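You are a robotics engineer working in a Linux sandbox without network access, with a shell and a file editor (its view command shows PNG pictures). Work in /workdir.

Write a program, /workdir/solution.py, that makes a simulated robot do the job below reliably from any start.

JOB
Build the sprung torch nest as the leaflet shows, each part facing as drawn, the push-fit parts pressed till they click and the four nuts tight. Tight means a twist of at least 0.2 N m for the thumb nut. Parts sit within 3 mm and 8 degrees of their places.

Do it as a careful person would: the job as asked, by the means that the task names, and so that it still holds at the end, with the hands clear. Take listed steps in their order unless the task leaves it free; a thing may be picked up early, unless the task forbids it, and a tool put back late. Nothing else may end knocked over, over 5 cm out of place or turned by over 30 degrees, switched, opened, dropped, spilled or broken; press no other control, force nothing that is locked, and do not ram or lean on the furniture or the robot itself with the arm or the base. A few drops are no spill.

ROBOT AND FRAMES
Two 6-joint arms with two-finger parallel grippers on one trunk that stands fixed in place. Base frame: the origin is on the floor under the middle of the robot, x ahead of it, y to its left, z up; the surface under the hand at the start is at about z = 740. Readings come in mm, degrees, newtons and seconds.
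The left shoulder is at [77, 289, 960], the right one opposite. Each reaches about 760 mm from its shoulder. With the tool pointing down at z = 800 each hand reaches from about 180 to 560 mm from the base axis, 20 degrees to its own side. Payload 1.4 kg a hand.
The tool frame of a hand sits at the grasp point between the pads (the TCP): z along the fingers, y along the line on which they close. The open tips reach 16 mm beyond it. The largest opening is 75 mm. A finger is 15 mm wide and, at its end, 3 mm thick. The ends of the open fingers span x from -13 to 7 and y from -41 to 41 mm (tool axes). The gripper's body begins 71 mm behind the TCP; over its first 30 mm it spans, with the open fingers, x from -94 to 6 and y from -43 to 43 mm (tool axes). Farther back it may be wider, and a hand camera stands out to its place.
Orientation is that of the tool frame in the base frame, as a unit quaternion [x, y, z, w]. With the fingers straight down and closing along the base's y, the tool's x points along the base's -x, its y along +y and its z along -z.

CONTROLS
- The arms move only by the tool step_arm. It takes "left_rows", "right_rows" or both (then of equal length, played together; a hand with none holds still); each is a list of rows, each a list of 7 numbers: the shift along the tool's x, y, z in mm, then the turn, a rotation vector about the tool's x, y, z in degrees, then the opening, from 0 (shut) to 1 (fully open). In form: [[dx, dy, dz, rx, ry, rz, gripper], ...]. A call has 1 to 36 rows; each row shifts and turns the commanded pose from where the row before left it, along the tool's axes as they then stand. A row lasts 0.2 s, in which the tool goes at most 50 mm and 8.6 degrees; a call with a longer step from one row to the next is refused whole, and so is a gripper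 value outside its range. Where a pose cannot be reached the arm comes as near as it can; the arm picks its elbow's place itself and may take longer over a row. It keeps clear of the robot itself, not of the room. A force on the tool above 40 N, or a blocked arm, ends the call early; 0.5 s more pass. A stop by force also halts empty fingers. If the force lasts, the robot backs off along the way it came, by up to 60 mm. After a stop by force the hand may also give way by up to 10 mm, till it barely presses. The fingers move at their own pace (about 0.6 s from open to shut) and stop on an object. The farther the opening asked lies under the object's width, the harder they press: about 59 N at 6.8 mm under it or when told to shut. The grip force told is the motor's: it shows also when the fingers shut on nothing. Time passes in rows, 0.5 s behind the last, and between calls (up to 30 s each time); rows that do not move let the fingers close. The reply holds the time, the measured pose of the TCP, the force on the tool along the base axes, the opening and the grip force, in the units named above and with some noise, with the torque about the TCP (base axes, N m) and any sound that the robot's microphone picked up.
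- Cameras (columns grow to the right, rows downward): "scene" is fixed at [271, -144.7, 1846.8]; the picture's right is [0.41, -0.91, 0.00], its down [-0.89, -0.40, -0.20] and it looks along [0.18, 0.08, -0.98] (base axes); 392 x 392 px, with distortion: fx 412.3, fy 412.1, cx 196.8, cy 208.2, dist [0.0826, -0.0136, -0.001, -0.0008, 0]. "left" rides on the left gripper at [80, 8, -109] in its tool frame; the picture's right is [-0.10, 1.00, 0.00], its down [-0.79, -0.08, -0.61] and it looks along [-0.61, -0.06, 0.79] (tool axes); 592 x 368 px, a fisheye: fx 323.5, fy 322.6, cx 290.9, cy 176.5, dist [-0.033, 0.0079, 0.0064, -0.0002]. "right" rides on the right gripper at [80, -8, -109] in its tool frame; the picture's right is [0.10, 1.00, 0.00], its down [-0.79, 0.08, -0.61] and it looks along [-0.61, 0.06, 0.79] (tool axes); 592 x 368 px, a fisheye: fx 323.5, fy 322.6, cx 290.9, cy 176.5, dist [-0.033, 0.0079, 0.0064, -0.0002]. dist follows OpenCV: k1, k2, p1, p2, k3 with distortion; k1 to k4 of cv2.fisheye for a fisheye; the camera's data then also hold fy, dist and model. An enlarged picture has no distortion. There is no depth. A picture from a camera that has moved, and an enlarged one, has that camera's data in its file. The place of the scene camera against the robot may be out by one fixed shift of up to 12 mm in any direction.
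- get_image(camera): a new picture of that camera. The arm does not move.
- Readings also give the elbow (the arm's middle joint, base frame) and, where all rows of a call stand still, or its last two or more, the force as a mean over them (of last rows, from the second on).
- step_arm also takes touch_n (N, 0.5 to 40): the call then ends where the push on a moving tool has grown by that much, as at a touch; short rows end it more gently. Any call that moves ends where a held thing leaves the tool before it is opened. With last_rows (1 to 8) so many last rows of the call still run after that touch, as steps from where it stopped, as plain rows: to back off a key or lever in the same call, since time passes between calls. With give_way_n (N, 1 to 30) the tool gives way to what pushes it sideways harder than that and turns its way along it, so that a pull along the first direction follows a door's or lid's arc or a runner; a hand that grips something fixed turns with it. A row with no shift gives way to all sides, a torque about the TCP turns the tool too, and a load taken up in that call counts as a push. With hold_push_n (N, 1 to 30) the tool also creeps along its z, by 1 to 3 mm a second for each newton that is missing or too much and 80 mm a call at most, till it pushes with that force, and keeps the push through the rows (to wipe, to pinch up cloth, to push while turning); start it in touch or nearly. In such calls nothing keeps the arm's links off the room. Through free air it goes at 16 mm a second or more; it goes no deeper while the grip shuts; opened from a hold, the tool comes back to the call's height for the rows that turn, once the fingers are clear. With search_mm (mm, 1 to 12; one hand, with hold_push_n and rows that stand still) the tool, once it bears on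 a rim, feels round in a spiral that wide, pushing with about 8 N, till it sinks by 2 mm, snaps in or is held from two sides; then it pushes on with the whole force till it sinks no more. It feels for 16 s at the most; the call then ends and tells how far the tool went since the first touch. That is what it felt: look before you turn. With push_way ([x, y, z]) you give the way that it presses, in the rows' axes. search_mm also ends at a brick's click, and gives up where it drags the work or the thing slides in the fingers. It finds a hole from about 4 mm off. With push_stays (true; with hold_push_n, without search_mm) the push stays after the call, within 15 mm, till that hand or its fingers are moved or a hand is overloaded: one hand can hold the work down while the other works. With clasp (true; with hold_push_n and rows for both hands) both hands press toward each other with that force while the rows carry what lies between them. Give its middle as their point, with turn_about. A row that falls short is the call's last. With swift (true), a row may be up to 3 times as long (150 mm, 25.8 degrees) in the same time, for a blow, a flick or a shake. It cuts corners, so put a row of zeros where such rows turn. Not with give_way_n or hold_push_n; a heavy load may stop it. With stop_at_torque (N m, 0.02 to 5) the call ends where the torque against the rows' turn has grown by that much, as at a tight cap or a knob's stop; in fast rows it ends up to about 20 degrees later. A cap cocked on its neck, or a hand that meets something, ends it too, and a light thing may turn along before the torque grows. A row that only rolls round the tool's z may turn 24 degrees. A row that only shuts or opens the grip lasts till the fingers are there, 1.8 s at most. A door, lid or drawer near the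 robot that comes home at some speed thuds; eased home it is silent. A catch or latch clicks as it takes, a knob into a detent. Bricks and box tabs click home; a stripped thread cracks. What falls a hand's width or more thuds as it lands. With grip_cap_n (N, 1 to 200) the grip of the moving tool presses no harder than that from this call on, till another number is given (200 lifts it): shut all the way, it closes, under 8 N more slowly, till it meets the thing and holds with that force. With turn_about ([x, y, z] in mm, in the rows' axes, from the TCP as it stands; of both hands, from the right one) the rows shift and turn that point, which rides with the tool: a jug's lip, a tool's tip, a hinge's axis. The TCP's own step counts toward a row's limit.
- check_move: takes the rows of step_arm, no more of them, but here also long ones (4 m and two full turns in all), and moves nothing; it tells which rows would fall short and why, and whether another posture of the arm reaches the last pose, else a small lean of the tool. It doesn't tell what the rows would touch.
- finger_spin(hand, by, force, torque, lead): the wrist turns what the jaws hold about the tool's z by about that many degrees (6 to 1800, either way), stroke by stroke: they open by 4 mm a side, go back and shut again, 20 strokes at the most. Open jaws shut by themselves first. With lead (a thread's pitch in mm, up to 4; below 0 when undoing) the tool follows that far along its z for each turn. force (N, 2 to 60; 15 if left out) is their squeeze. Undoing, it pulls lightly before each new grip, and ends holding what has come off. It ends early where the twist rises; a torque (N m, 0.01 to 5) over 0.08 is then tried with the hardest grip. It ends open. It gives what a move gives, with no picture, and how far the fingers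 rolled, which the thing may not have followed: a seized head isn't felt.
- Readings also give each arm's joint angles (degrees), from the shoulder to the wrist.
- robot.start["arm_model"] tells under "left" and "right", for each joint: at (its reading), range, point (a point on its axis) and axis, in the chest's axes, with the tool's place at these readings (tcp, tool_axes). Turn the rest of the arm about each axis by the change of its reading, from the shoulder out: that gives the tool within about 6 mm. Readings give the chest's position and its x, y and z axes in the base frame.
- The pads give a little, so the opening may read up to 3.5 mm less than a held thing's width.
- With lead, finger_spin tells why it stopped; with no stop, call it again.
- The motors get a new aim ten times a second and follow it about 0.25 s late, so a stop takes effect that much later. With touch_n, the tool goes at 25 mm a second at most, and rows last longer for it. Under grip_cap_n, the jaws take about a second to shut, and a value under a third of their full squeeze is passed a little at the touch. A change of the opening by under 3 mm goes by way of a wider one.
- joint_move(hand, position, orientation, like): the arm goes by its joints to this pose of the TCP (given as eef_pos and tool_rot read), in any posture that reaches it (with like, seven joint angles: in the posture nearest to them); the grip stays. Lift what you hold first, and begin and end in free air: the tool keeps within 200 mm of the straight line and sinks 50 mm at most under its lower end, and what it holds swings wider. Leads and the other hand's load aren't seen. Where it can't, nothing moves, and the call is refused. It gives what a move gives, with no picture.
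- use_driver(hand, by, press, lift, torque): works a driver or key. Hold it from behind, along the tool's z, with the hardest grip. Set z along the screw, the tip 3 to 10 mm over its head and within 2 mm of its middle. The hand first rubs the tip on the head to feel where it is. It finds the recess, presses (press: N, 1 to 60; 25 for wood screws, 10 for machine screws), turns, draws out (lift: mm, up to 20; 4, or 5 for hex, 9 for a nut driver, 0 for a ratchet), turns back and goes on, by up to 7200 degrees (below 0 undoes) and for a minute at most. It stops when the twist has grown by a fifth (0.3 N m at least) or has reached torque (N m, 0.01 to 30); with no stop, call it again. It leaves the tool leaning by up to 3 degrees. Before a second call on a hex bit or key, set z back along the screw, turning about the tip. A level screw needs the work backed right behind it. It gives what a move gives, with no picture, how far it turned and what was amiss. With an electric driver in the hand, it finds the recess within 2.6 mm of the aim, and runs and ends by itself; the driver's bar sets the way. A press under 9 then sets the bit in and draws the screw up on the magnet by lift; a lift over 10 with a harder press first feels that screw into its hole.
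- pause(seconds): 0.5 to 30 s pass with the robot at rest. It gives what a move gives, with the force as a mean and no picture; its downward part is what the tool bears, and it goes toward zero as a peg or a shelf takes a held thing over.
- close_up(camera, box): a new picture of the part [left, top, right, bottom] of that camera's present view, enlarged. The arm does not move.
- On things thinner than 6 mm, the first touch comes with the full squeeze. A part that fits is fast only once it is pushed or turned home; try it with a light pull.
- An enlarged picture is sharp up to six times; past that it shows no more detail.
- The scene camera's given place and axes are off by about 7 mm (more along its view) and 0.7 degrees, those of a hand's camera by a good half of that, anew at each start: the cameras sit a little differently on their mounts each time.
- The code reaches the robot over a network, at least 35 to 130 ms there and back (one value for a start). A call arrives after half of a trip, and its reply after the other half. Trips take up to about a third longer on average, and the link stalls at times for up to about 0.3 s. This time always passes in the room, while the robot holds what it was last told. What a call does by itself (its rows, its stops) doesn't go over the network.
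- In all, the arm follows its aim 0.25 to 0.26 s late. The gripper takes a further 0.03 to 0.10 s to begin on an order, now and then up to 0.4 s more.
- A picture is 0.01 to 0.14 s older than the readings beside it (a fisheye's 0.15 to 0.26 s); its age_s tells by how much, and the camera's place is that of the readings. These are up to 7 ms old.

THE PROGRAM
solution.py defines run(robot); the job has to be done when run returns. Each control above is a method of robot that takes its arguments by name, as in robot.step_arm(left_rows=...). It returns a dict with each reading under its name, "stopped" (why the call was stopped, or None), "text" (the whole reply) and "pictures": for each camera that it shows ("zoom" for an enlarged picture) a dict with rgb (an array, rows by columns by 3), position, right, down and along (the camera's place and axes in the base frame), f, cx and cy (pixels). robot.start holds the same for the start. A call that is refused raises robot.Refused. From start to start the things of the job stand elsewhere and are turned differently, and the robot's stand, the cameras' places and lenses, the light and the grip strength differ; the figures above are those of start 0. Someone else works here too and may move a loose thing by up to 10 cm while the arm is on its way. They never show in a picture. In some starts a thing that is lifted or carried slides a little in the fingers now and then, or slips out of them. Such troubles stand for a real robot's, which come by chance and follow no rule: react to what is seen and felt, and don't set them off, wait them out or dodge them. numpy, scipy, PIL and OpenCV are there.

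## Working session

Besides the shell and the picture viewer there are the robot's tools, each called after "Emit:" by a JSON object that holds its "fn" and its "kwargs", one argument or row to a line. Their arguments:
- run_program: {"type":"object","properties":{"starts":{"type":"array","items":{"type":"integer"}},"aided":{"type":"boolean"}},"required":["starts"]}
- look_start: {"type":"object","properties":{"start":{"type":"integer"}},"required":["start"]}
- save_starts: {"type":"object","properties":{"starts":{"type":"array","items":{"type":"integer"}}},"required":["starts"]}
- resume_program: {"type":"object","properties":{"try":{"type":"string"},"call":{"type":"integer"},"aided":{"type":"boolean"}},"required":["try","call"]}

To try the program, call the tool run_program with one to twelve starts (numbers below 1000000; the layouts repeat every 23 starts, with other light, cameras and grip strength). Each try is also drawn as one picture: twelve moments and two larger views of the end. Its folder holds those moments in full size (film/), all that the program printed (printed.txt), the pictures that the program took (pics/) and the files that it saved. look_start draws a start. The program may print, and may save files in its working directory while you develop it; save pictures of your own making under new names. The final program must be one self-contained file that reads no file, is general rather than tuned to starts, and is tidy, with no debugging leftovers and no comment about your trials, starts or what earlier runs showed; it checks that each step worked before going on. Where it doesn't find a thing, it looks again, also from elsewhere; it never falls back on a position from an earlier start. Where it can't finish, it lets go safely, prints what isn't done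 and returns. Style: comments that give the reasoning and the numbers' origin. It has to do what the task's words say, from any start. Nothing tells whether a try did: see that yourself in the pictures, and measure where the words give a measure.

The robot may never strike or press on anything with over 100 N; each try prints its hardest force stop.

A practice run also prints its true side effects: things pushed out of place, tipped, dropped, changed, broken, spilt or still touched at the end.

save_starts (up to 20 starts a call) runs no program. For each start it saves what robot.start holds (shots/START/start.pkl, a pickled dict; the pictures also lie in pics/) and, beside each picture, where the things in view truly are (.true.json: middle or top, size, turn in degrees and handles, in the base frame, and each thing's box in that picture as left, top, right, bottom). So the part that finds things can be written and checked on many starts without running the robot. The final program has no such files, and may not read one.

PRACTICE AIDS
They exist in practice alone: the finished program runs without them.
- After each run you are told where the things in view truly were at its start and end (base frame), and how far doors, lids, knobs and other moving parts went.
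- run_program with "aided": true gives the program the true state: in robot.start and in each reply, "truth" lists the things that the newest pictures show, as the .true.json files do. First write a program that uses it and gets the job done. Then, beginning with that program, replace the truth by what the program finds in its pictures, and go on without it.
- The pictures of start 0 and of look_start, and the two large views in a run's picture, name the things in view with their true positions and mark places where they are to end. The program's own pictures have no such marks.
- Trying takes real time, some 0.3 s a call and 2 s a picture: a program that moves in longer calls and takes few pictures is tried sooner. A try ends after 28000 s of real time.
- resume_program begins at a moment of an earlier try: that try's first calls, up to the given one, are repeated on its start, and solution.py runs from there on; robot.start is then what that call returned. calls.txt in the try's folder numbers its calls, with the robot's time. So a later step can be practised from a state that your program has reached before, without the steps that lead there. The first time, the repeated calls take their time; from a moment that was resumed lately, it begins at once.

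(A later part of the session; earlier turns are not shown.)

```bash
cd /workdir; cat src/25_parts.py src/40_kin.py src/90_run.py; cat dev/harness.py dev/core.py dev/lg.py
```

```text
# ---------------------------------------------------------------- the kit

# Sizes in mm, measured on enlarged pictures of the parts. A part's frame lies in the middle of its
# underside, with the nest's axes: x to the right as seen from the front label, y to the back.
DECK, POST_TOP, PIN_TOP, POCKET_TOP = 17.7, 78.0, 29.7, 24.65
POSTS, PINS = rect(86, 34), [(-52, 0), (52, 0)]
SPRING_LENGTH, PLATE_THICKNESS, TUBE_TOP = 30.0, 8.0, 112.0
PLATE_WEIGHT = 4.3                  # N: 160 cubic cm of aluminium; the other parts weigh too little to matter


def socket(s, hx, hy, floor, top):
    """Adds a bright oblong wall that stands on a dark floor."""
    s.block(-hx, hx, -hy, hy, floor, top).loop(rect(hx, hy), top, weight=1.5)
    for x, y in rect(hx, hy):
        s.line((x, y, floor), (x, y, top))
    return s.loop(rect(hx, hy), floor, tone=1, inward=(0, 0, 1))


def base_shape():
    outline = rect(109.7, 51.7)             # 220 by 104 with rounded edges, on feet
    s = Shape().block(-109.7, 109.7, -51.7, 51.7, 1.7, DECK - 0.4).loop(outline, DECK - 0.4, trim=3)
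    s.loop(outline, 1.7, tone=-1, inward=(0, 0, 1), trim=3, weight=0.5)
    for x, y in outline:
        s.line((x, y, 1.7), (x, y, DECK), trim=2, weight=0.5)
    for x, y in POSTS:                      # the thread begins at 59.5
        s.drum(4, DECK, 60, x, y).drum(3.85, 60, POST_TOP - 2.5, x, y, weight=0.5).circle(2.96, POST_TOP, x, y, weight=3)
        s.circle(4, DECK, x, y).circle(3.9, 59.5, x, y, weight=2)
    for x, y in PINS:
        s.drum(3, DECK, PIN_TOP - 1.2, x, y).circle(2.2, PIN_TOP, x, y).circle(3, DECK, x, y)
    return socket(s, 17.27, 10.32, DECK, POCKET_TOP)


def plate_shape():
    t = PLATE_THICKNESS
    s = Shape().block(-100, -22, -48, 48, 0, t).block(22, 100, -48, 48, 0, t).block(-22, 22, -26, 26, 0, t)
    half = [(-100, -48), (-22, -48), (-22, -26), (22, -26), (22, -48), (100, -48)]
    rim = half + [(-x, -y) for x, y in half]
    s.loop(rim, t, trim=3, weight=0.7).loop(rim, 0, trim=3, weight=0.5)
    for x, y in POSTS:
        s.circle(6.3, t, x, y, weight=0.5)
    for x, r, top in ((-52, 16.64, 21), (52, 22.45, 15.05)):
        s.drum(r, t, top - 1.6, x).circle(r - 0.8, top, x, tone=1).circle(r, t, x, tone=1)
    return socket(s, 16.8, 23.35, t, 13.95)


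def switch_shape():
    s = Shape().casing(14, 7, 18).roller(3.12, 11, 26, -3, 3, weight=2)
    return s.block(-14, 9, -2.5, 2.5, 21.5, 22.6).loop(rect(11.5, 2.5, -2.5), 22.6)


def sensor_shape():
    return Shape().casing(13.5, 20.3, 16.8).roller(4.8, 0, 11.5, -28.7, -20.3).circle(1.87, 17.6, -8.95, -15.2, weight=2)


def buffer_shape():
    return Shape().drum(9, 0.6, 23.8).circle(8, 25, weight=0.7).circle(9, 1).circle(3.2, 25, weight=2)


def spring_shape():
    s = Shape().drum(9.5, 0, SPRING_LENGTH, weight=0.3).circle(9.5, 0.3)
    return s.circle(9.45, SPRING_LENGTH).circle(4.8, SPRING_LENGTH, weight=2)


def bush_shape():
    s = Shape().drum(11, 8, 15.2).drum(5.95, 1.2, 8, weight=0.5)
    return s.circle(10.55, 16.05).circle(11, 8).circle(4.27, 15.6).circle(4.8, -0.3, weight=0.5)


def nut_shape():
    s = Shape().drum(13, 6, 14.5).drum(8, 0, 6, weight=0.3)
    return s.circle(12.4, 15).circle(13, 6, weight=0.5).circle(4.35, 15, weight=2)


def ring_shape():
    return Shape().sleeve(22.6, 28, 18).circle(28, 18).circle(28, 0).circle(24.47, 18).circle(22.8, 1.4, weight=0.5)


def tube_shape():
    return Shape().sleeve(17.6, 20.9, TUBE_TOP, weight=0.5).circle(20.9, TUBE_TOP).circle(20.9, 0).circle(17.6, TUBE_TOP)


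TILTS = np.array([-10, 0, 10, 18, 25, 30, 35, 40, 45, 50, 53, 56, 60, 70, 80])
HEADINGS = np.arange(0, 360, 10)
PINCH = np.array([2.0, 0, 13])          # this point of the tool lies on a held part's axis


def grasp(low, heading, tilt):
    """The tool's pose in a part's frame, with the lowest corner of a fingertip at the height low."""
    R = attitude(heading, tilt)
    drop = -((np.array([[7, 0, 16], [-6.5, 0, 16]]) - PINCH) @ R.T)[:, 2].min()
    return pose(UP * (low + drop) - R @ PINCH, R)


class Kind:
    """A sort of part.
    hue: its colour's direction from the bench's in degrees (see likeness), None for white.
    spots, level: where the leaflet puts it, in the base's frame.
    depth: how far above that level it first meets its post or socket.
    width: between the pads; one number for a round part, else two, for a grasp across its x and its y.
    low: how far the fingertips stay above its underside, to clear the socket's rim.
    faced: whether the leaflet says which way it faces."""

    def __init__(self, name, shape, hue, spots, level, depth, width, low, faced=False, clicks=False):
        self.name, self.shape, self.hue, self.depth, self.low = name, shape, hue, depth, low
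        self.faced, self.clicks = faced, clicks
        self.seats = [pose((x, y, level)) for x, y in spots]
        self.round = np.isscalar(width)
        self.widths = np.array([width if self.round else np.nan if h % 90 else width[int(h % 180 == 0)] for h in HEADINGS], float)
        self.grasps = np.array([[grasp(z, h, t) for h in HEADINGS] for t, z in np.broadcast(TILTS, low)])
        skin = np.vstack(shape.skins)
        self.radius, self.height = np.hypot(skin[:, 0], skin[:, 1]).max(), skin[:, 2].max()


MIDDLE, RESTING = [(0, 0)], DECK + SPRING_LENGTH
UPPER_DECK = RESTING + PLATE_THICKNESS
BASE, NEST = base_shape(), base_shape().join(plate_shape(), RESTING)
SWITCH = Kind("limit switch", switch_shape(), -155, MIDDLE, DECK, POCKET_TOP - DECK, (28, 14), 11, faced=True, clicks=True)
BUFFER = Kind("stop buffer", buffer_shape(), -50, PINS, DECK, PIN_TOP - DECK, 18, 8, clicks=True)
RED = Kind("red spring", spring_shape(), 0, [p for p in POSTS if p[0] < 0], DECK, POST_TOP - DECK, 19, 10)
BLUE = Kind("blue spring", spring_shape(), 115, [p for p in POSTS if p[0] > 0], DECK, POST_TOP - DECK, 19, 10)
PLATE = Kind("plate", plate_shape(), None, MIDDLE, RESTING, POST_TOP - RESTING, (33.4, 47), 8.3, faced=True)
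BUSH = Kind("guide bush", bush_shape(), None, POSTS, RESTING, POST_TOP - RESTING, 22, 10.3)
NUT = Kind("thumb nut", nut_shape(), -73, POSTS, POST_TOP - 6, 6, 26, 6)       # as it sits before the thread takes it
SENSOR = Kind("sensor", sensor_shape(), -83, MIDDLE, UPPER_DECK, 6, (27, 49), 10.5, faced=True, clicks=True)
SENSOR.grasps[:, HEADINGS % 180 == 0, 1, 3] -= 4.2         # lengthwise, one pad bears on the connector's end
RING = Kind("ring", ring_shape(), 174, [(52, 0)], UPPER_DECK, 7, 56, 8, clicks=True)
# Held at half height, the tube's foot shows in the picture; a hand that lies flatter holds it higher, or its camera would meet the bench.
TUBE = Kind("tube", tube_shape(), None, [(-52, 0)], UPPER_DECK, 13, 42, np.where(TILTS <= 53, 52, 80), faced=True, clicks=True)
LEAFLET = [SWITCH, BUFFER, RED, BLUE, PLATE, BUSH, NUT, SENSOR, RING, TUBE]      # the order of its steps
NUT_HOME, PITCH = RESTING + 16, 1.25         # the nut ends on its bush; M8 thread
# ---------------------------------------------------------------- arm geometry

def spin(axis, a):
    """Rotation matrices about one coordinate axis for an array of angles."""
    i, j = (axis + 1) % 3, (axis + 2) % 3
    R = np.zeros(np.shape(a) + (3, 3))
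    R[..., axis, axis] = 1
    R[..., i, i] = R[..., j, j] = np.cos(a)
    R[..., j, i] = np.sin(a)
    R[..., i, j] = -R[..., j, i]
    return R


class Links:
    """An arm in closed form, with its lengths taken from the robot's own arm model. The joints are
    swivel, shoulder, elbow (0 when straight), wrist pitch, wrist yaw and roll, in radians."""
    # The stated ranges (the bent forearm moves two of them by 14 degrees) less 4 degrees for friction.
    # The swivel stays over the bench; the elbow is neither straight nor folded against the trunk.
    LOW = np.radians([-75, -60, 10, -70, -84, -114])
    HIGH = np.radians([75, 110, 135, 98, 84, 114])

    def __init__(self, model, chest):
        P = np.array(model["point"])[[0, 1, 3, 4, 5, 6]] + chest
        A = unit(np.array(model["axis"])[[0, 1, 3, 4, 5, 6]])
        self.foot = np.r_[P[0, :2], P[1, 2]]
        wrist = P[5] + A[5] * ((P[4] - P[5]) @ A[5])        # where the last two axes cross

        def across(v):
            return norm(v - A[1] * (v @ A[1]))
        self.lengths = np.array([across(P[1] - self.foot), across(P[2] - P[1]), across(P[3] - P[2]), across(wrist - P[3])])
        self.tcp = np.array(model["tool_axes"]) @ (np.array(model["tcp"]) + chest - wrist)

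    def chain(self, q):
        """The tool's pose and its Jacobian (mm and radians a radian, base axes)."""
        swivel = spin(2, q[0])
        slopes = np.r_[math.pi / 2, np.cumsum(q[1:4])]
        P = self.foot + np.cumsum(self.lengths[:, None] * np.c_[np.sin(slopes), np.zeros(4), np.cos(slopes)], 0) @ swivel.T
        pitched = swivel @ spin(1, slopes[3])
        R = pitched @ spin(0, q[4]) @ spin(2, q[5])
        p = P[3] + R @ self.tcp
        axes = np.array([UP, *[swivel[:, 1]] * 3, pitched[:, 0], R[:, 2]])
        return pose(p, R), np.vstack([np.cross(axes, p - np.array([self.foot, *P, P[3]])).T, axes.T])

    def solve(self, T):
        """Joints for an array of poses; out of reach, the elbow comes out negative."""
        W = T[..., :3, 3] - T[..., :3, :3] @ self.tcp - self.foot
        swivel = np.arctan2(W[..., 1], W[..., 0])
        Q = spin(2, -swivel) @ T[..., :3, :3]
        slope = np.arctan2(Q[..., 0, 2], Q[..., 2, 2]) % (2 * math.pi)
        l0, l1, l2, l3 = self.lengths
        r, z = np.hypot(W[..., 0], W[..., 1]) - l0 - l3 * np.sin(slope), W[..., 2] - l3 * np.cos(slope)
        bend = (r * r + z * z - l1 * l1 - l2 * l2) / (2 * l1 * l2)
        elbow = np.arccos(np.clip(bend, -1, 1))
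        shoulder = np.arctan2(r, z) - np.arctan2(l2 * np.sin(elbow), l1 + l2 * np.cos(elbow))
        return np.stack([swivel, shoulder, np.where(bend > 1, 1 - bend, elbow), slope - shoulder - elbow,
                         -np.arcsin(np.clip(Q[..., 1, 2], -1, 1)), np.arctan2(Q[..., 1, 0], Q[..., 1, 1])], -1)

    @classmethod
    def room(cls, q):
        """Degrees left to the nearest joint limit."""
        return np.degrees(np.minimum(q - cls.LOW, cls.HIGH - q).min(-1))


class Belief:
    """A Kalman filter for where the hands truly are. Each arm has 24 unknowns: joint offsets, sag
    of the three pitch joints, a shift of the whole arm, the camera's seat, and a remainder that
    holds only near the present posture. The last three unknowns are the nest base's place."""
    OFFSET, SAG, SHIFT, SEAT, REST = slice(0, 6), slice(6, 9), slice(9, 12), slice(12, 18), slice(18, 24)
    SPREAD = np.r_[np.radians([0.5, 0.7, 0.7, 3, 2, 2, 0.5, 0.5, 0.5]), [12] * 3,
                   [5] * 3, np.radians([0.3] * 3), [1.0] * 3, np.radians([0.2] * 3)]
    LOOSE = np.array([60.0, 60.0, 0.3])        # how little is known of a base that is newly found

    def __init__(self):
        self.x = np.zeros(51)
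        self.P = np.diag(np.r_[self.SPREAD, self.SPREAD, self.LOOSE] ** 2)

    def base(self, x=None):
        x = self.x if x is None else x
        return pose((x[48], x[49], TABLE), yaw=math.degrees(x[50]))

    def put_base(self, B, spread):
        self.x[48:] = B[0, 3], B[1, 3], math.radians(yaw_of(B))
        self.P[48:], self.P[:, 48:] = 0, 0
        self.P[48:, 48:] = np.diag(np.square(spread))

    def loosen(self, mm, degrees):
        """The base may have been pushed by about so much."""
        self.P[48:, 48:] += np.diag([mm, mm, math.radians(degrees)]) ** 2

    def fade(self, arm, angle):
        """The remainder is forgotten as the joints travel; 0.6 rad is about a hand's width of travel.
        Even the least move stirs the play in the gears."""
        i = np.arange(18, 24) + arm.first
        keep = 0.85 * math.exp(-angle / 0.6)
        self.x[i] *= keep
        self.P[i] *= keep
        self.P[:, i] *= keep
        self.P[i, i] += (1 - keep ** 2) * self.SPREAD[self.REST] ** 2

    def learn(self, predict, fit, gate=40.0):
        """Takes in a fit whose pose predict(x) should give. False if it is too unlikely."""
        x = self.x.copy()
        noise = np.linalg.inv(fit.info + np.eye(6) * 1e-4) + np.diag([0.1] * 3 + [5e-4] * 3) ** 2
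        for _ in range(3):
            r = six(inv(fit.T) @ predict(x))
            H = np.stack([(six(inv(fit.T) @ predict(x + 1e-5 * e)) - r) / 1e-5 for e in np.eye(51)], 1)
            miss = -r - H @ (self.x - x)
            S = H @ self.P @ H.T + noise
            K = np.linalg.solve(S, H @ self.P).T
            x = self.x + K @ miss
            if np.abs(r[:3]).max() < 3:
                break
        self.surprise = float(miss @ np.linalg.solve(S, miss))
        if self.surprise > gate:
            return False
        self.x, self.P = x, self.P - K @ S @ K.T
        return True


class Limb:
    """An arm's geometry with the errors that the belief holds for it."""

    def __init__(self, side, start, belief):
        self.side, self.belief, self.first = side, belief, 0 if side == "left" else 24
        self.links = Links(start["arm_model"][side], np.array(start["chest position"]))
        self.seat = inv(self.read_pose(start)) @ View(start["pictures"][side]).given
        self.q = self.links.solve(self.read_pose(start))

    def read_pose(self, reply):
        return pose(reply[self.side + "_eef_pos"], Rotation.from_quat(reply[self.side + "_tool_rot"]).as_matrix())

    def errors(self, x=None):
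        return (self.belief.x if x is None else x)[self.first:self.first + 24]

    @staticmethod
    def slant(q, e):
        """Joint errors at q: the offsets, and sag by how level the link behind each joint lies."""
        d = np.broadcast_to(e[Belief.OFFSET], q.shape).copy()
        d[..., 1:4] += e[Belief.SAG] * np.sin(np.cumsum(q[..., 1:4], -1))
        return d

    def tool(self, q=None, x=None):
        """The tool's true pose at these joint readings."""
        q, e = self.q if q is None else q, self.errors(x)
        return shifted(self.links.chain(q + self.slant(q, e))[0], e[Belief.SHIFT]) @ nudge(e[Belief.REST])

    def mount(self, x=None):
        return self.seat @ nudge(self.errors(x)[Belief.SEAT])

    def camera(self, x=None):
        return self.tool(x=x) @ self.mount(x)

    def joints(self, T):
        """The joint readings that put the tool truly at T (an array of poses)."""
        e = self.errors()
        T = T @ inv(nudge(e[Belief.REST]))
        T[..., :3, 3] -= e[Belief.SHIFT]
        q = self.links.solve(T)
        return q - self.slant(q - self.slant(q, e), e)
# ---------------------------------------------------------------- the job

def run(robot):
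    job = Job(robot)
    try:
        job.eyes.survey()
        for kind in LEAFLET:
            for seat in kind.seats:
                job.install(kind, seat)
    except (Trouble, robot.Refused) as trouble:
        print(f"Cannot go on: {trouble}")
    job.recover(search=False)
    left = job.left_to_do()
    print("Not done: " + ", ".join(left) if left else "The nest is built.")
from core import *
import core,time,io,traceback
class Spy:
    def __init__(s,robot,n=0): s.r=robot; s.start=robot.start; s.n=n; s.last=robot.start; s.f=open('texts.txt','w',buffering=1)
    def __getattr__(s,k):
        def call(**a):
            s.n+=1; r=getattr(s.r,k)(**a); s.last=r; core.STATE['t']=r.get('time',core.STATE['t']); core.STATE['n']=s.n
            s.f.write('#%d %s %s\n%s\n'%(s.n,k,{x:(len(v) if x.endswith('rows') else v) for x,v in a.items()},r['text'])); return r
        return call
GLOB={id(k):('k',i) for i,k in enumerate(LEAFLET)}; GLOB.update({id(k.shape):('s',i) for i,k in enumerate(LEAFLET)})
def save(job,name):
    class P(pickle.Pickler):
        def persistent_id(s,o): return ('r',0) if isinstance(o,Spy) else GLOB.get(id(o))
    with open('ck_%04d_%s.pkl'%(job.robot.n,name.replace(' ','_')),'wb') as f: P(f).dump(job)
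def load(path,robot):
    class U(pickle.Unpickler):
        def persistent_load(s,p): return robot if p[0]=='r' else LEAFLET[p[1]] if p[0]=='k' else LEAFLET[p[1]].shape
    return U(open(path,'rb')).load()
def begin(robot,resume=None):
    sys.stdout=open('out.txt','w',buffering=1); core.STATE['show']=True
    if resume:
        f=glob.glob('/workdir/runs/%s/ck_%04d_*.pkl'%resume)[0]; job=load(f,Spy(robot,resume[1])); fresh=Job.__new__(Job)
        for a in job.arms:
            for k,v in dict(weight=0.0,burden=np.zeros(3),clicked=False).items(): a.__dict__.setdefault(k,v)
        job.__dict__.setdefault('busy',job.arms[1])
        for t in job.bench.things:
            t.__dict__.setdefault('retaken',False); t.__dict__.setdefault('tight',False)
            if hasattr(t,'host'): t.fitted=t.host is not None; del t.host
        return job
    return Job(Spy(robot))
def todo(job):
    for kind in LEAFLET:
        for seat in kind.seats:
            t=job.bench.seated(kind,seat)
            if t is None or kind is NUT and not t.tight: yield kind,seat
def truth(job,*names):
    r=job.robot.get_image(camera='scene')
    return [(t['name'],t['centre'],t['yaw'],t.get('tilt')) for t in r.get('truth',[]) if any(n in t['name'] for n in names)]
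import glob,os,pickle,sys
_d=os.path.dirname(os.path.abspath(__file__))
for _f in sorted(glob.glob(_d+'/../src/*.py')):
    exec(compile(open(_f).read(),_f,'exec'))
from mont import mont
np.set_printoptions(precision=2,suppress=True,linewidth=170)
def draw(view,items,scale=1,crop=None,flip=True):
    im=np.clip(view.rgb[:,:,::-1],0,255).astype(np.uint8).copy()
    if scale!=1: im=cv2.resize(im,None,fx=scale,fy=scale,interpolation=cv2.INTER_CUBIC)
    for it in items:
        sh,T=it[:2]; cover=it[2] if len(it)>2 else ()
        _,u,n,_,_=view.trace(sh,T,cover,300)
        for x,y in np.round((u+.5)*scale-.5).astype(int): im[y,x]=(255,0,255)
    return im[::-1,::-1].copy() if flip else im
import time as _time
STATE=dict(t=0,n=0,k=0,show=False,t0=_time.time())
def log(*a): print('[%d %.0fs r%.0f c%.0f]'%(STATE['n'],STATE['t'],_time.time()-STATE['t0'],_time.process_time()),*a)
def mmdeg(T): x=six(T); return np.r_[x[:3],np.degrees(x[3:])].round(1)
def describe(arm,T):
    z=T[:3,2]; y=T[:3,1]; h=math.degrees(math.atan2(-y[0],y[1])); t=math.degrees(math.atan2(z[0]*math.cos(math.radians(h))+z[1]*math.sin(math.radians(h)),-z[2]))
    return '(%.0f,%.0f) h%.0f t%.0f q%s'%(T[0,3],T[1,3],h,t,np.degrees(arm.joints(T[None])[0]).round().astype(int))
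def show(name,view,items,data=None):
    if not STATE['show']: return
    os.makedirs('dbg',exist_ok=True); base='dbg/%04d_%s'%(STATE['n'],name)
    cv2.imwrite(base+'.jpg',draw(view,items),[1,85])
    if data is not None: pickle.dump(data,open(base+'.pkl','wb'))
def spy(job,tw):
    if not STATE.get('spy') or tw<0.14: return ''
    r=job.robot.get_image(camera='scene'); 
    return [(t['centre'],t['yaw']) for t in r.get('truth',[]) if 'nut' in t['name'] and t['centre'][2]>790 or 'base' in t['name']]
import sys,re
# lg.py run [from-call] [to-call]: one compact line per leg
f='/workdir/runs/%s/out.txt'%sys.argv[1]; a=int(sys.argv[2]) if len(sys.argv)>2 else 0; b=int(sys.argv[3]) if len(sys.argv)>3 else 1e9
out=''
def v(s): return [float(x) for x in re.findall(r'-?\d+\.?\d*(?:e[-+]?\d+)?',s)]
for l in open(f):
    m=re.match(r'\[(\d+) (\d+)s r\d+ c\d+\]\s+(.*)',l)
    if not m:
        if l.strip() and not l.startswith(' '): out+='\n'+l.strip()[:200]
        continue
    n,t,r=int(m[1]),m[2],m[3]
    if not a<=n<=b: continue
    snd=''.join('♪'+s[:12] for s in re.findall(r"'([^']+)'",r.split('] [')[-1])) if r.endswith("']") else ''
    if r.startswith('leg'): out+='\n%d %ss '%(n,t)+re.sub(r' q\[[^]]*\]','',r[4:])+' |'
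    elif r.startswith('locate'): x=v(r); out+=' L%.2f'%max(v(r.split(']')[0]))
    elif r.startswith('seen'): x=v(r); out+=' (%.1f,%.1f,c%.1f,%.0f°)%s'%(x[0],x[1],x[6],(x[3]**2+x[4]**2+x[5]**2)**.5,snd)
    elif r.startswith('down'): out+=' down%.1f%s'%(v(r)[2],snd)
    elif r.startswith('pressed'): x=v(r); out+=' P%d:%.1f%s'%(x[0],x[3],snd)
    elif r.startswith('examine'): x=v(r); out+=' E%.2f/z%.1f'%(x[0],x[3])
    elif r.startswith('twist'): out+=' %.2f'%v(r)[0]
    elif r.startswith('SEATED'): out+=' SEATED'
    elif r.startswith('in hand'):
        x=v(r); d=(x[1]**2+x[2]**2+x[3]**2)**.5
        if d>1.5 or x[0]<.5: out+=' h%.2f/%.1f'%(x[0],d)
    elif r.startswith('sight'):
        x=v(r); d=(x[1]**2+x[2]**2+x[3]**2)**.5
        if d>5 or x[0]<.55: out+=' s%.2f/%.1f'%(x[0],d)
    elif r.startswith(('surprise','at grasp','width','base','first fits','front')) or re.match(r'[a-z ]+ \[(\(|\])',r) and not r.startswith('stock'): pass
    elif r.startswith('stock'): out+='\n%d %ss stock %d'%(n,t,r.count('array'))
    else: out+=' '+r[:110]
print(out)
```

```bash
cd /workdir; cat src/70_see.py
```

```text
# ---------------------------------------------------------------- finding things

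def likeness(hues, hue):
    """How well colours match a part's, 0 to 1. A colour is given against the bench's as the
    logarithms of red over green, of blue over green, and of green."""
    red, blue, bright = np.moveaxis(hues, -1, 0)
    if hue is None:                     # white: 0.06 redder than the mint bench, and no darker
        return np.clip((red - 0.02) / 0.025, 0, 1) * np.clip((bright + 0.25) / 0.2, 0, 1) * (red < 0.2) * (blue > -0.08)
    off = np.abs(wrap(np.degrees(np.arctan2(blue, red)) - hue))
    band = 7 if -90 < hue < -60 else 14         # brass and yellow lie only 10 degrees apart
    return np.clip((np.hypot(red, blue) - 0.12) / 0.15, 0, 1) * np.clip(2 - 2 * off / band, 0, 1)


def bareness(hues):
    return np.clip((0.05 - hues[..., 0]) / 0.02, 0, 1) * (np.hypot(hues[..., 0], hues[..., 1]) < 0.1)


def log_colours(view):
    L = np.log(view.rgb + 8)
    return np.dstack([L[..., 0] - L[..., 1], L[..., 2] - L[..., 1], L[..., 1]])


class Shot:
    """A hand camera's whole picture, with the posture in which it was taken."""

    def __init__(self, arm, pic):
        self.arm, self.q, self.view = arm, arm.q.copy(), View(pic)
        self.fingers = gripper_shape(arm.width), inv(arm.mount())
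        self.hidden = self.view.silhouette(*self.fingers, 5)

    def camera(self, x=None):
        return self.arm.tool(self.q, x) @ self.arm.mount(x)

    def read(self, P, image):
        """An image's values where these points of the room show, and which of them do show."""
        Y = apply(inv(self.camera()), P)
        u = self.view.pixel(Y)
        shown = self.view.inside(u) & (Y[..., 2] > 20) & (View.sample(self.hidden.astype(np.uint8), u) == 0)
        return View.sample(image, u), shown

    def shows(self, shape, T):
        """The share of a thing's edges that lie in the picture and not behind the hand."""
        return self.read(apply(T, shape.edges[::20, :3]), self.view.rgb)[1].mean()

    def hues(self):
        """Colours against the bench's, which fills most of the space in front of the robot.
        Brightness is taken against the bench nearby, as lamps and shadows vary it."""
        hues = log_colours(self.view)
        values, shown = self.read(plane(300, 700, -300, 300, 12, 0), hues)
        hues -= np.median(values[shown], 0)
        bare = ((np.hypot(hues[..., 0], hues[..., 1]) < 0.05) & (hues[..., 2] > -0.5)).astype(np.float32)
        hues[..., 2] -= cv2.GaussianBlur(hues[..., 2] * bare, (0, 0), 15) / (cv2.GaussianBlur(bare, (0, 0), 15) + 0.01)
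        return hues

    def search(self, shape, T, span, cover=(), scales=(1,), best=2):
        """The best fit of a large thing that may be far from T."""
        fits, cover = [], [self.fingers] + [(s, inv(self.camera()) @ W) for s, W in cover]
        for scale in scales:
            start = inv(self.camera()) @ T
            start[:3, 3] *= scale
            fits += [refine([self.view], shape, S, [30, 30, 30, 6, 6, 6], cover, 8) for S in slide(self.view, shape, start, span, cover, best)]
        return max(fits, key=lambda f: f.share)


def plane(x0, x1, y0, y1, step, height):
    X, Y = np.meshgrid(np.arange(x0, x1, step), np.arange(y0, y1, step), indexing="ij")
    return np.stack([X, Y, np.full(X.shape, TABLE + height)], -1)


class Map:
    """The bench from above as a set of pictures shows it, as far as the arms reach."""
    CELL = 4.0
    AREA = (200, 840, -540, 440, CELL)

    def __init__(self, shots):
        self.shots, self.grid = shots, plane(*self.AREA, 0)
        self.hues, self.layers = [s.hues() for s in shots], {}

    def hide(self, shape, T):
        """What lies behind a large thing is unknown, not absent."""
        for shot in self.shots:
            shot.hidden |= shot.view.silhouette(shape, inv(shot.camera()) @ T, 2)
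        self.layers = {}

    def layer(self, height, measure):
        """The mean of a measure of colour over the pictures that show each cell; near ones count more."""
        if height not in self.layers:
            P = self.grid + UP * height
            reads = [s.read(P, hues) for s, hues in zip(self.shots, self.hues)]
            self.layers[height] = [(values, shown * 300 ** 2 / ((P - s.camera()[:3, 3]) ** 2).sum(-1))
                                   for s, (values, shown) in zip(self.shots, reads)]
        seen = self.layers[height]
        return (sum(measure(values) * w for values, w in seen) / (sum(w for _, w in seen) + 0.15)).astype(np.float32)

    def mean_over(self, layer, inside):
        """The layer's mean over the region inside(x, y) round each cell."""
        k = np.arange(-38, 39) * self.CELL
        region = inside(*np.meshgrid(k, k, indexing="ij")).astype(np.float32)
        return cv2.filter2D(layer, -1, region / region.sum(), borderType=cv2.BORDER_CONSTANT)

    @staticmethod
    def peaks(score, apart, most):
        tops = np.argwhere(score >= cv2.dilate(score, np.ones((apart, apart))))
        return sorted(map(tuple, tops), key=lambda k: -score[k])[:most]

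    def slabs(self, most):
        """Likely poses of the base and the plate: dark oblongs with bright bench round them."""
        dark = self.layer(8, lambda hues: np.clip(-(hues[..., 2] + 0.35) / 0.15, -1, 1))
        yaws, scores = np.arange(0, 180, 6), []
        for yaw in np.radians(yaws):
            def out(x, y):
                return np.maximum(np.abs(x * math.cos(yaw) + y * math.sin(yaw)) - 105, np.abs(y * math.cos(yaw) - x * math.sin(yaw)) - 50)
            scores.append(self.mean_over(dark, lambda x, y: out(x, y) < 0) - self.mean_over(dark, lambda x, y: np.abs(out(x, y) - 24) < 12))
        scores = np.array(scores)
        return [pose(self.grid[k], yaw=yaws[scores[(slice(None), *k)].argmax()]) for k in self.peaks(scores.max(0), 19, most)]

    def candidates(self, kind):
        """Likely places of a small part, best first: its colour stands there at all its heights,
        has bare bench round it and has the part's outline."""
        r = min(kind.radius, np.nanmin(kind.widths) / 2 + 2)
        inner = r - 7 if kind is RING else 0
        heights = {TUBE: (12, 22, 55, 95), BUSH: (12,), SWITCH: (6, 12)}.get(kind, [z for z in (6, 12, 22) if z < kind.height])
        layers = [self.layer(z, lambda hues: likeness(hues, kind.hue)) for z in heights]
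        score = np.min([self.mean_over(m, lambda x, y: (np.hypot(x, y) >= inner) & (np.hypot(x, y) <= r)) for m in layers], 0)
        alike, bare, known = (self.mean_over(m, lambda x, y: np.abs(np.hypot(x, y) - kind.radius - 16) < 8)
                              for m in (layers[0], self.layer(6, bareness), self.layer(6, lambda hues: 1)))
        score = (score - alike * (1.5 if kind is BUSH else 0.5)) * np.clip((bare / (known + 0.01) - 0.2) / 0.35, 0, 1)
        # Caps and washers of another kit have the springs' colours, but match their outline by 0.64 at most.
        least = {RED: 0.68, BLUE: 0.68, RING: 0.6, TUBE: 0.38, BUSH: 0.48}.get(kind, 0.3)
        found = [(self.overlap(kind, pose(self.grid[k])), k) for k in self.peaks(score, 1 + 2 * int(kind.radius / 3), len(kind.seats) + 4)
                 if score[k] > (0.45 if kind.hue is None else 0.18)]
        log(kind.name, [(round(float(m), 2), round(float(score[k]), 2), self.grid[k][:2]) for m, k in found])  #D
        return [pose(self.grid[k]) for match, k in sorted(found, key=lambda c: -c[0] ** 2 * score[c[1]]) if match > least]

    def overlap(self, kind, T):
        """How well a part's outline matches in the best three pictures that show it: the intersection
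        over the union with its colour or, for the tube, which is as white as the walls, its edges."""
        scores = []
        for shot, hues in zip(self.shots, self.hues):
            S = inv(shot.camera()) @ T
            mask = shot.view.silhouette(kind.shape, S)
            if mask.sum() < 60 or (mask & shot.hidden).sum() > 0.25 * mask.sum():
                continue
            if kind is TUBE:
                near = slide(shot.view, kind.shape, S, 8, [shot.fingers])[0]
                fit = refine([shot.view], kind.shape, near, [8, 8, 2, 1, 1, 0.1], [shot.fingers], 4, S)
                scores.append(fit.share * shot.shows(kind.shape, T))
                continue
            x, y, w, h = cv2.boundingRect(mask.astype(np.uint8))
            window = np.s_[max(0, y - 7):y + h + 7, max(0, x - 7):x + w + 7]
            colour = ((likeness(hues[window], kind.hue) > 0.4) & ~shot.hidden[window]).astype(np.float32)
            common = cv2.matchTemplate(colour, mask[y:y + h, x:x + w].astype(np.float32), cv2.TM_CCORR).max()
            scores.append(common / (mask.sum() + colour.sum() - common))
        return float(np.mean(sorted(scores)[-3:])) if scores else 0.3


class Eyes:
    # Viewpoints for the left hand (place, heading, tilt), mirrored for the right. They stay 190 mm over
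    # the bench and no farther out than the shoulders, as nothing is known yet of walls or tall things.
    TOUR = [((300, 240, 950), 0, 3), ((480, 240, 965), 0, 15), ((430, 170, 930), -45, 25), ((490, 60, 965), -15, 22), ((330, 50, 950), -15, 8)]
    DETOUR = [((275, 110, 930), -15, -8), ((400, 130, 930), 45, 8), ((510, 150, 930), 25, 20), ((515, 240, 930), -15, 14),
              ((420, 270, 935), -30, 0), ((330, 250, 930), -70, 0)]

    def __init__(self, robot, arms, bench, go):
        self.robot, self.arms, self.bench, self.belief, self.go = robot, arms, bench, bench.belief, go
        self.lens = {arm: View(robot.start["pictures"][arm.side]) for arm in arms}

    def shot(self, arm):
        return Shot(arm, arm.listen(self.robot.get_image(camera=arm.side))["pictures"][arm.side])

    def zoom(self, arm, P, margin):
        """An enlarged picture of these points of the room; 100 pixels give the most detail there is."""
        lens = self.lens[arm]
        u = lens.pixel(apply(inv(arm.camera()), P))
        side = int(np.clip(np.ptp(u, axis=0).max() + 2 * margin, 100, lens.size[1]))
        left, top = np.clip((u.min(0) + u.max(0) - side) / 2, 0, lens.size - side).astype(int).tolist()
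        return View(arm.listen(self.robot.close_up(camera=arm.side, box=[left, top, left + side, top + side]))["pictures"]["zoom"])

    def cover(self, arm, skip=None, held=None, grip=None):
        """What may stand in front of a thing, in the camera's frame."""
        C = inv(arm.camera())
        others = [(shape, C @ T) for shape, T in self.bench.standing(held) if shape is not skip[0] or norm(T - skip[1]) > 1e-6]
        others = [(shape, T) for shape, T in others if norm(T[:3, 3]) < norm((C @ skip[1])[:3, 3]) + 130]
        return others + [(gripper_shape(arm.width), inv(arm.mount()))] + ([(held.kind.shape, inv(arm.mount()) @ grip)] if held else [])

    def tour(self, views):
        shots = []
        for arm, side in zip(self.arms, (1, -1)):
            for (x, y, z), heading, tilt in views:
                self.go(arm, pose((x, side * y, z), attitude(side * heading, tilt)), arm.FULL)
                shots.append(self.shot(arm))
        return shots

    def survey(self):
        """Calibrates both arms and finds the kit."""
        for arm in self.arms:
            view, fingers, T = self.lens[arm], gripper_shape(arm.width), inv(arm.mount())
            fits = [refine([view], fingers, S, [5, 5, 5, 0.3, 0.3, 0.3], (), 8, T) for S in slide(view, fingers, T, 35, (), 4)]
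            self.belief.learn(lambda x: inv(arm.mount(x)), max(fits, key=lambda f: f.share))
        shots = self.tour(self.TOUR)
        if not self.calibrate(shots):
            shots += self.tour(self.DETOUR)
            if not self.calibrate(shots):
                raise Trouble("the nest base is not to be seen")
        self.find_front(shots)
        if not self.take_stock(shots):
            self.take_stock(shots + self.tour(self.DETOUR))

    def survey_again(self):
        """Finds the nest and the loose parts anew, after something was not where it had been."""
        shots = self.tour(self.TOUR)
        if not self.find_nest(shots):
            raise Trouble("the nest is not to be seen")
        self.bench.things[:] = [t for t in self.bench.things if t.fitted]
        if not self.take_stock(shots):
            self.take_stock(shots + self.tour(self.DETOUR))

    def find_nest(self, shots):
        """Looks for the nest where it was, then up to 110 mm round about. False if it isn't there."""
        shape, W = self.bench.nest(), self.belief.base()
        shots = sorted(shots, key=lambda s: -s.shows(shape, W))[:2]
        for moves in [(0, 0, 0)], itertools.product((-75, 0, 75), (-75, 0, 75), (-15, 0, 15)):
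            fits = []
            for x, y, yaw in moves:
                B = W @ pose((x, y, 0), yaw=yaw)
                cover = [(t.kind.shape, B @ t.T) for t in self.bench.things if t.fitted and not (t.kind is PLATE and shape is NEST)]
                fits += [(shot, shot.search(shape, B, 45, cover, best=1)) for shot in shots]
            shot, fit = max(fits, key=lambda f: f[1].share * f[0].shows(shape, f[0].camera() @ f[1].T))
            log('nest', round(fit.share, 2), mmdeg(inv(W) @ shot.camera() @ fit.T))  #D
            if fit.share > 0.55:
                self.belief.put_base(shot.camera() @ fit.T, (5, 5, 0.03))
                return True
        return False

    def learn_base(self, shot, fit, gate=40.0):
        return self.belief.learn(lambda x: inv(shot.camera(x)) @ self.belief.base(x), fit, gate)

    def calibrate(self, shots):
        """The base is a known shape on a level bench: each picture of it tells how that arm errs."""
        starts = []
        for arm in self.arms:
            own = [s for s in shots if s.arm is arm]
            tries = [(s, s.search(BASE, T, 40, scales=(0.93, 1, 1.07), best=1)) for T in Map(own).slabs(2)
                     for s in sorted(own, key=lambda s: -s.shows(BASE, T))[:2]]
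            starts.append(max(tries, key=lambda t: t[1].share * t[0].shows(BASE, t[0].camera() @ t[1].T)))
        log('first fits', [f.share for _, f in starts])  #D
        if min(fit.share for _, fit in starts) < 0.6:           # the plate matches the base's edges by 0.45
            return False
        self.belief.put_base(starts[0][0].camera() @ starts[0][1].T, Belief.LOOSE)
        for first, fit in starts:
            if abs(wrap(yaw_of(first.camera() @ fit.T) - yaw_of(self.belief.base()))) > 90:
                fit = first.search(BASE, first.camera() @ fit.T @ pose(yaw=180), 4, best=1)
            self.learn_base(first, fit)
            for shot in sorted((s for s in shots if s.arm is first.arm and s is not first), key=lambda s: -s.shows(BASE, self.belief.base())):
                self.belief.fade(shot.arm, math.inf)
                if shot.shows(BASE, self.belief.base()) > 0.6:
                    fit = shot.search(BASE, self.belief.base(), 25)
                    if fit.share > 0.55:
                        self.learn_base(shot, fit)
                    log('  base', shot.arm.side, round(fit.share, 2), round(self.belief.surprise))  #D
            self.belief.fade(first.arm, math.inf)
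        return True

    def find_front(self, shots):
        """The front is the long side with the white label in its middle."""
        scores = []
        for B in (self.belief.base(), self.belief.base() @ pose(yaw=180)):
            ratios = []
            for shot in shots:
                eye = apply(inv(B), shot.camera()[:3, 3]) - [0, -52, 8]
                values, shown = shot.read(apply(B, [(x, -52, z) for x in np.linspace(-80, 80, 41) for z in (5, 8, 11)]), shot.view.tint[..., 0].copy())
                if -eye[1] > 0.25 * norm(eye) and shown.mean() > 0.9:
                    values = values.reshape(41, 3).max(1)
                    ratios.append(np.median(values[15:26]) / np.median(np.r_[values[:8], values[-8:]]))
            scores.append(max(ratios) if ratios else 1.4)       # a side not seen may well be the one
        log('front', scores)  #D
        if scores[1] > scores[0]:
            self.belief.x[50] += math.pi

    def find_plate(self, chart):
        fits = []
        for T in chart.slabs(3):
            if norm(T[:3, 3] - self.belief.base()[:3, 3]) > 80:
                for shot in sorted(chart.shots, key=lambda s: -s.shows(PLATE.shape, T) / norm(s.camera()[:3, 3] - T[:3, 3]) ** 0.5)[:2]:
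                    fits += [(shot, shot.search(PLATE.shape, T @ pose(yaw=a), 12, best=1)) for a in (0, 180)]
        shot, fit = max(fits, key=lambda f: f[1].share, default=(None, Fit(None)))
        if fit.share < 0.45:
            return []
        W = shot.camera() @ fit.T
        return [pose((*W[:2, 3], TABLE), yaw=yaw_of(W) + (0 if big_boss_side(shot.view, fit.T) > 0 else 180))]

    def take_stock(self, shots):
        """Enters the parts that these pictures show and that aren't known yet. True if none is missing."""
        chart, things = Map(shots), self.bench.things
        for shape, T in self.bench.standing():
            chart.hide(shape, T)
        for kind in (PLATE, TUBE, RING, SENSOR, SWITCH, BUFFER, RED, BLUE, NUT, BUSH):      # large ones hide small ones
            missing = len(kind.seats) - sum(t.kind is kind for t in things)
            for T in [] if not missing else self.find_plate(chart) if kind is PLATE else chart.candidates(kind):
                if missing and self.bench.gaps(T[None, :3, 3] + UP * 12)[0] > 8:
                    things.append(Thing(kind, T))
                    things[-1].looked_at = kind is PLATE
                    missing -= 1
                    if kind.radius > 19:
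                        chart.hide(kind.shape, T)
        self.bench.fence_in()
        log('stock', [(t.kind.name, t.T[:2, 3]) for t in things])  #D
        return len(things) == sum(len(kind.seats) for kind in LEAFLET)

    def locate(self, arm, thing):
        """Measures a loose thing that the hand hovers over. False if it isn't where it should be."""
        kind, C = thing.kind, arm.camera()
        prior, cover = inv(C) @ thing.T, self.cover(arm, (kind.shape, thing.T))
        rough = 1 if not thing.looked_at else 0.5
        if kind is PLATE:
            view = self.shot(arm).view
        else:
            view = self.zoom(arm, apply(thing.T, np.vstack(kind.shape.skins)), 36 * rough)
        span = 32 * rough * view.focal[0] / View.BARE
        starts = []
        for yaw in range(0, 360, 15) if kind in (SWITCH, SENSOR) and not thing.looked_at else (0,):
            for scale in (0.95, 1, 1.05) if kind.round and not thing.looked_at else (1,):
                T = prior @ pose(yaw=yaw)
                T[:3, 3] *= scale
                starts += [(S, score, T) for S, score in slide(view, kind.shape, T, span, cover[-1:], 1, True, 18)]
        slack = [15, 15, 3, 1, 1, 10 if kind in (SWITCH, SENSOR, PLATE) else 0.1]
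        fits = [refine([view], kind.shape, S, slack, cover, 4, pose(prior[:3, 3], T[:3, :3])) for S, _, T in sorted(starts, key=lambda s: -s[1])[:8]]
        fit = max(fits, key=lambda f: f.share)
        if kind in (SWITCH, SENSOR):    # their cases look alike from both ends; the roller or the connector decides
            fit = max(fit, refine([view], kind.shape, fit.T @ pose(yaw=180), slack, cover, 2), key=lambda f: f.share)
        W = C @ fit.T
        log('locate', kind.name, np.array([f.share for f in fits]), W[:3, 3] - thing.T[:3, 3], 'z', round(W[2, 3] - TABLE, 1), 'yaw', round(yaw_of(W)), 'lean', round(lean_of(W), 1))  #D
        show('locate', view, [(kind.shape, fit.T, cover)], dict(kind=kind.name, C=C, prior=prior, T=fit.T, width=arm.width, mount=arm.mount()))  #D
        if fit.share < 0.4:
            return False
        thing.T = pose(W[:3, 3], yaw=yaw_of(W) if kind in (SWITCH, SENSOR, PLATE) else yaw_of(thing.T))
        thing.looked_at = True
        return True

    def inspect(self, tube):
        """Measures the tube from above, where its slot shows whichever way it faces. False if it isn't found."""
        kind, votes, edges = tube.kind, np.zeros(360), tube.kind.shape.edges[:, :3]
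        for arm, T in self.bench.viewpoints(tube.T[:3, 3] + UP * 0.55 * TUBE_TOP)[:4]:
            self.go(arm, T, arm.FULL)
            tube.looked_at = False
            if self.locate(arm, tube):
                view, prior = self.zoom(arm, apply(tube.T, edges[edges[:, 2] > 100]), 10), inv(arm.camera()) @ tube.T
                fits = [refine([view], kind.shape, S, [5, 5, 5, 1, 1, 0.1], (), 1.5) for S in [prior] + slide(view, kind.shape, prior, 24, (), 2)]
                votes += np.roll(notches(view, max(fits, key=lambda f: f.share).T), round(yaw_of(tube.T)))
                best = votes.argmax()
                rival = np.roll(votes, -best)[12:-12].max()
                log('slot', best, round(votes[best], 1), round(rival, 1))  #D
                if votes[best] > 4 + 2.5 * rival:
                    tube.T = pose(tube.T[:3, 3], yaw=best)
                    return True
        return False

    def in_hand(self, arm, thing, grip, views=None, touching=False):
        """Where the held thing sits in the tool's frame; it may have slid between the pads."""
        kind, M = thing.kind, inv(arm.mount())
        views = views or [self.shot(arm).view if kind is PLATE else self.zoom(arm, apply(arm.tool() @ grip, np.vstack(kind.shape.skins)), 12)]
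        cover = [(gripper_shape(arm.width), M)]
        starts, zoom = [M @ grip], views[0].focal[0] / View.BARE
        for scale in (0.97, 1, 1.03):
            starts += slide(views[0], kind.shape, pose(scale * starts[0][:3, 3], starts[0][:3, :3]), 9 * zoom, cover, 2, steps=14)
        # The part stood upright when it was grasped, which tells its turn better than a grazing view does.
        slack = [3, 3, 3, 1, 1, 1] if kind is PLATE else [3, 3, 3, 0.5, 0.5, 0.5]
        fits = [refine(views, kind.shape, S, slack, cover, 2, starts[0]) for S in starts]
        fit = max(fits, key=lambda f: f.share - 0.012 * norm((f.T - starts[0])[:3, 3]))
        # A socket's edges spoil the measure of distance, so the old one stands unless the part has slid.
        ray = unit(starts[0][:3, 3])
        if touching and norm(np.cross(ray, fit.T[:3, 3])) < 1.2:
            fit.T[:3, 3] *= norm(starts[0][:3, 3]) / norm(fit.T[:3, 3])
        log('in hand', kind.name, round(fit.share, 2), mmdeg(inv(grip) @ inv(M) @ fit.T))  #D
        show('hand', views[0], [(kind.shape, fit.T, cover)], dict(kind=kind.name, C=arm.camera(), prior=M @ grip, T=fit.T, width=arm.width, mount=arm.mount()))  #D
        return inv(M) @ fit.T if fit.share > 0.35 else None

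    def sight(self, arm, spot, held=None, grip=None, touching=False):
        """Measures the nest from where the hand is, with a close look at these points of it.
        Gives the pictures and the held thing's pose in the tool's frame."""
        shot, W, shape = self.shot(arm), self.belief.base(), self.bench.nest()
        P = apply(W, spot)
        if held and held.kind is not PLATE:
            skin = np.vstack(held.kind.shape.skins)
            P = np.vstack([P, apply(arm.tool() @ grip, skin[skin[:, 2] < 40])])
        views = [self.zoom(arm, P, 12), shot.view]
        if held:
            grip = self.in_hand(arm, held, grip, views if held.kind.radius > 19 else views[:1], touching)
            if grip is None:
                raise Missing(f"the {held.kind.name} is not as it was between the fingers")
        cover, prior = self.cover(arm, (shape, W), held, grip), inv(arm.camera()) @ W
        starts = [prior] + slide(shot.view, shape, prior, 14, cover, 1)
        fit = max((refine(views[1:], shape, S, [6, 6, 4, 1.5, 1.5, 1.5], cover, 10, prior) for S in starts), key=lambda f: f.share)
        fit = refine(views, shape, fit.T, [6, 6, 4, 1.5, 1.5, 1.5], cover, 1.2, prior)
        log('sight', round(fit.share, 2), mmdeg(inv(prior) @ fit.T))  #D
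        show('sight', views[1], [(shape, fit.T, cover)], dict(T=fit.T)); show('sightz', views[0], [(shape, fit.T, cover)])  #D
        if fit.share < 0.4:
            raise Missing("the nest is not where it was")
        self.belief.loosen(0.3, 0.1)
        self.learn_base(shot, fit, math.inf)
        log('  surprise', round(self.belief.surprise), mmdeg(inv(inv(arm.camera()) @ self.belief.base()) @ fit.T))  #D
        return views, grip

    def examine(self, arm, thing):
        """How far a fitted part is from where it should be, as a pose in its own frame; None if it isn't there."""
        kind = thing.kind
        views, _ = self.sight(arm, apply(thing.T, np.vstack(kind.shape.skins)))
        views = views if kind.radius > 19 else views[:1]
        prior, cover = inv(arm.camera()) @ self.bench.where(thing), self.cover(arm, (kind.shape, self.bench.where(thing)))
        slack = [1.5, 1.5, 3, 1, 1, 1] if kind is PLATE else [0.4, 0.4, 4, 1, 1, 0.1 if kind.round else 2]
        fit = max((refine(views, kind.shape, prior @ pose(UP * z), slack, cover, 2.5, prior) for z in (0, -2, 2, 4, 6.5)), key=lambda f: f.share)
        log('examine', kind.name, round(fit.share, 2), mmdeg(inv(prior) @ fit.T))  #D
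        show('examine', views[0], [(kind.shape, fit.T, cover)], dict(kind=kind.name, C=arm.camera(), prior=prior, T=fit.T, width=arm.width, mount=arm.mount()))  #D
        return inv(prior) @ fit.T if fit.share > 0.4 else None


def big_boss_side(view, T):
    """Positive if the plate's wider boss is at +x of its pose T: only it is bright 19.5 mm from its middle."""
    a = np.linspace(0, 2 * math.pi, 24, endpoint=False)
    ring = np.c_[19.5 * np.cos(a), 19.5 * np.sin(a), np.full(24, 16.5)]
    right, left = (View.sample(view.tint, view.pixel(apply(T, ring + [x, 0, 0])))[:, 0] for x in (52, -52))
    return np.percentile(right, 30) - np.percentile(left, 30)


def notches(view, T):
    """For each whole degree of the tube's turn from its pose T, how well the rim shows the slot there:
    the rim's even colour breaks off and comes back 35 degrees on."""
    a = np.radians(np.arange(360))
    rim = np.mean([View.sample(view.tint, view.pixel(apply(T, np.c_[r * np.sin(a), -r * np.cos(a), np.full(360, TUBE_TOP)])))
                   for r in (18.8, 19.3, 19.8)], 0)
    step = np.linalg.norm(np.roll(rim, -2, 0) - np.roll(rim, 2, 0), axis=1)
    return np.sqrt(np.roll(step, 17) * np.roll(step, -17))
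```

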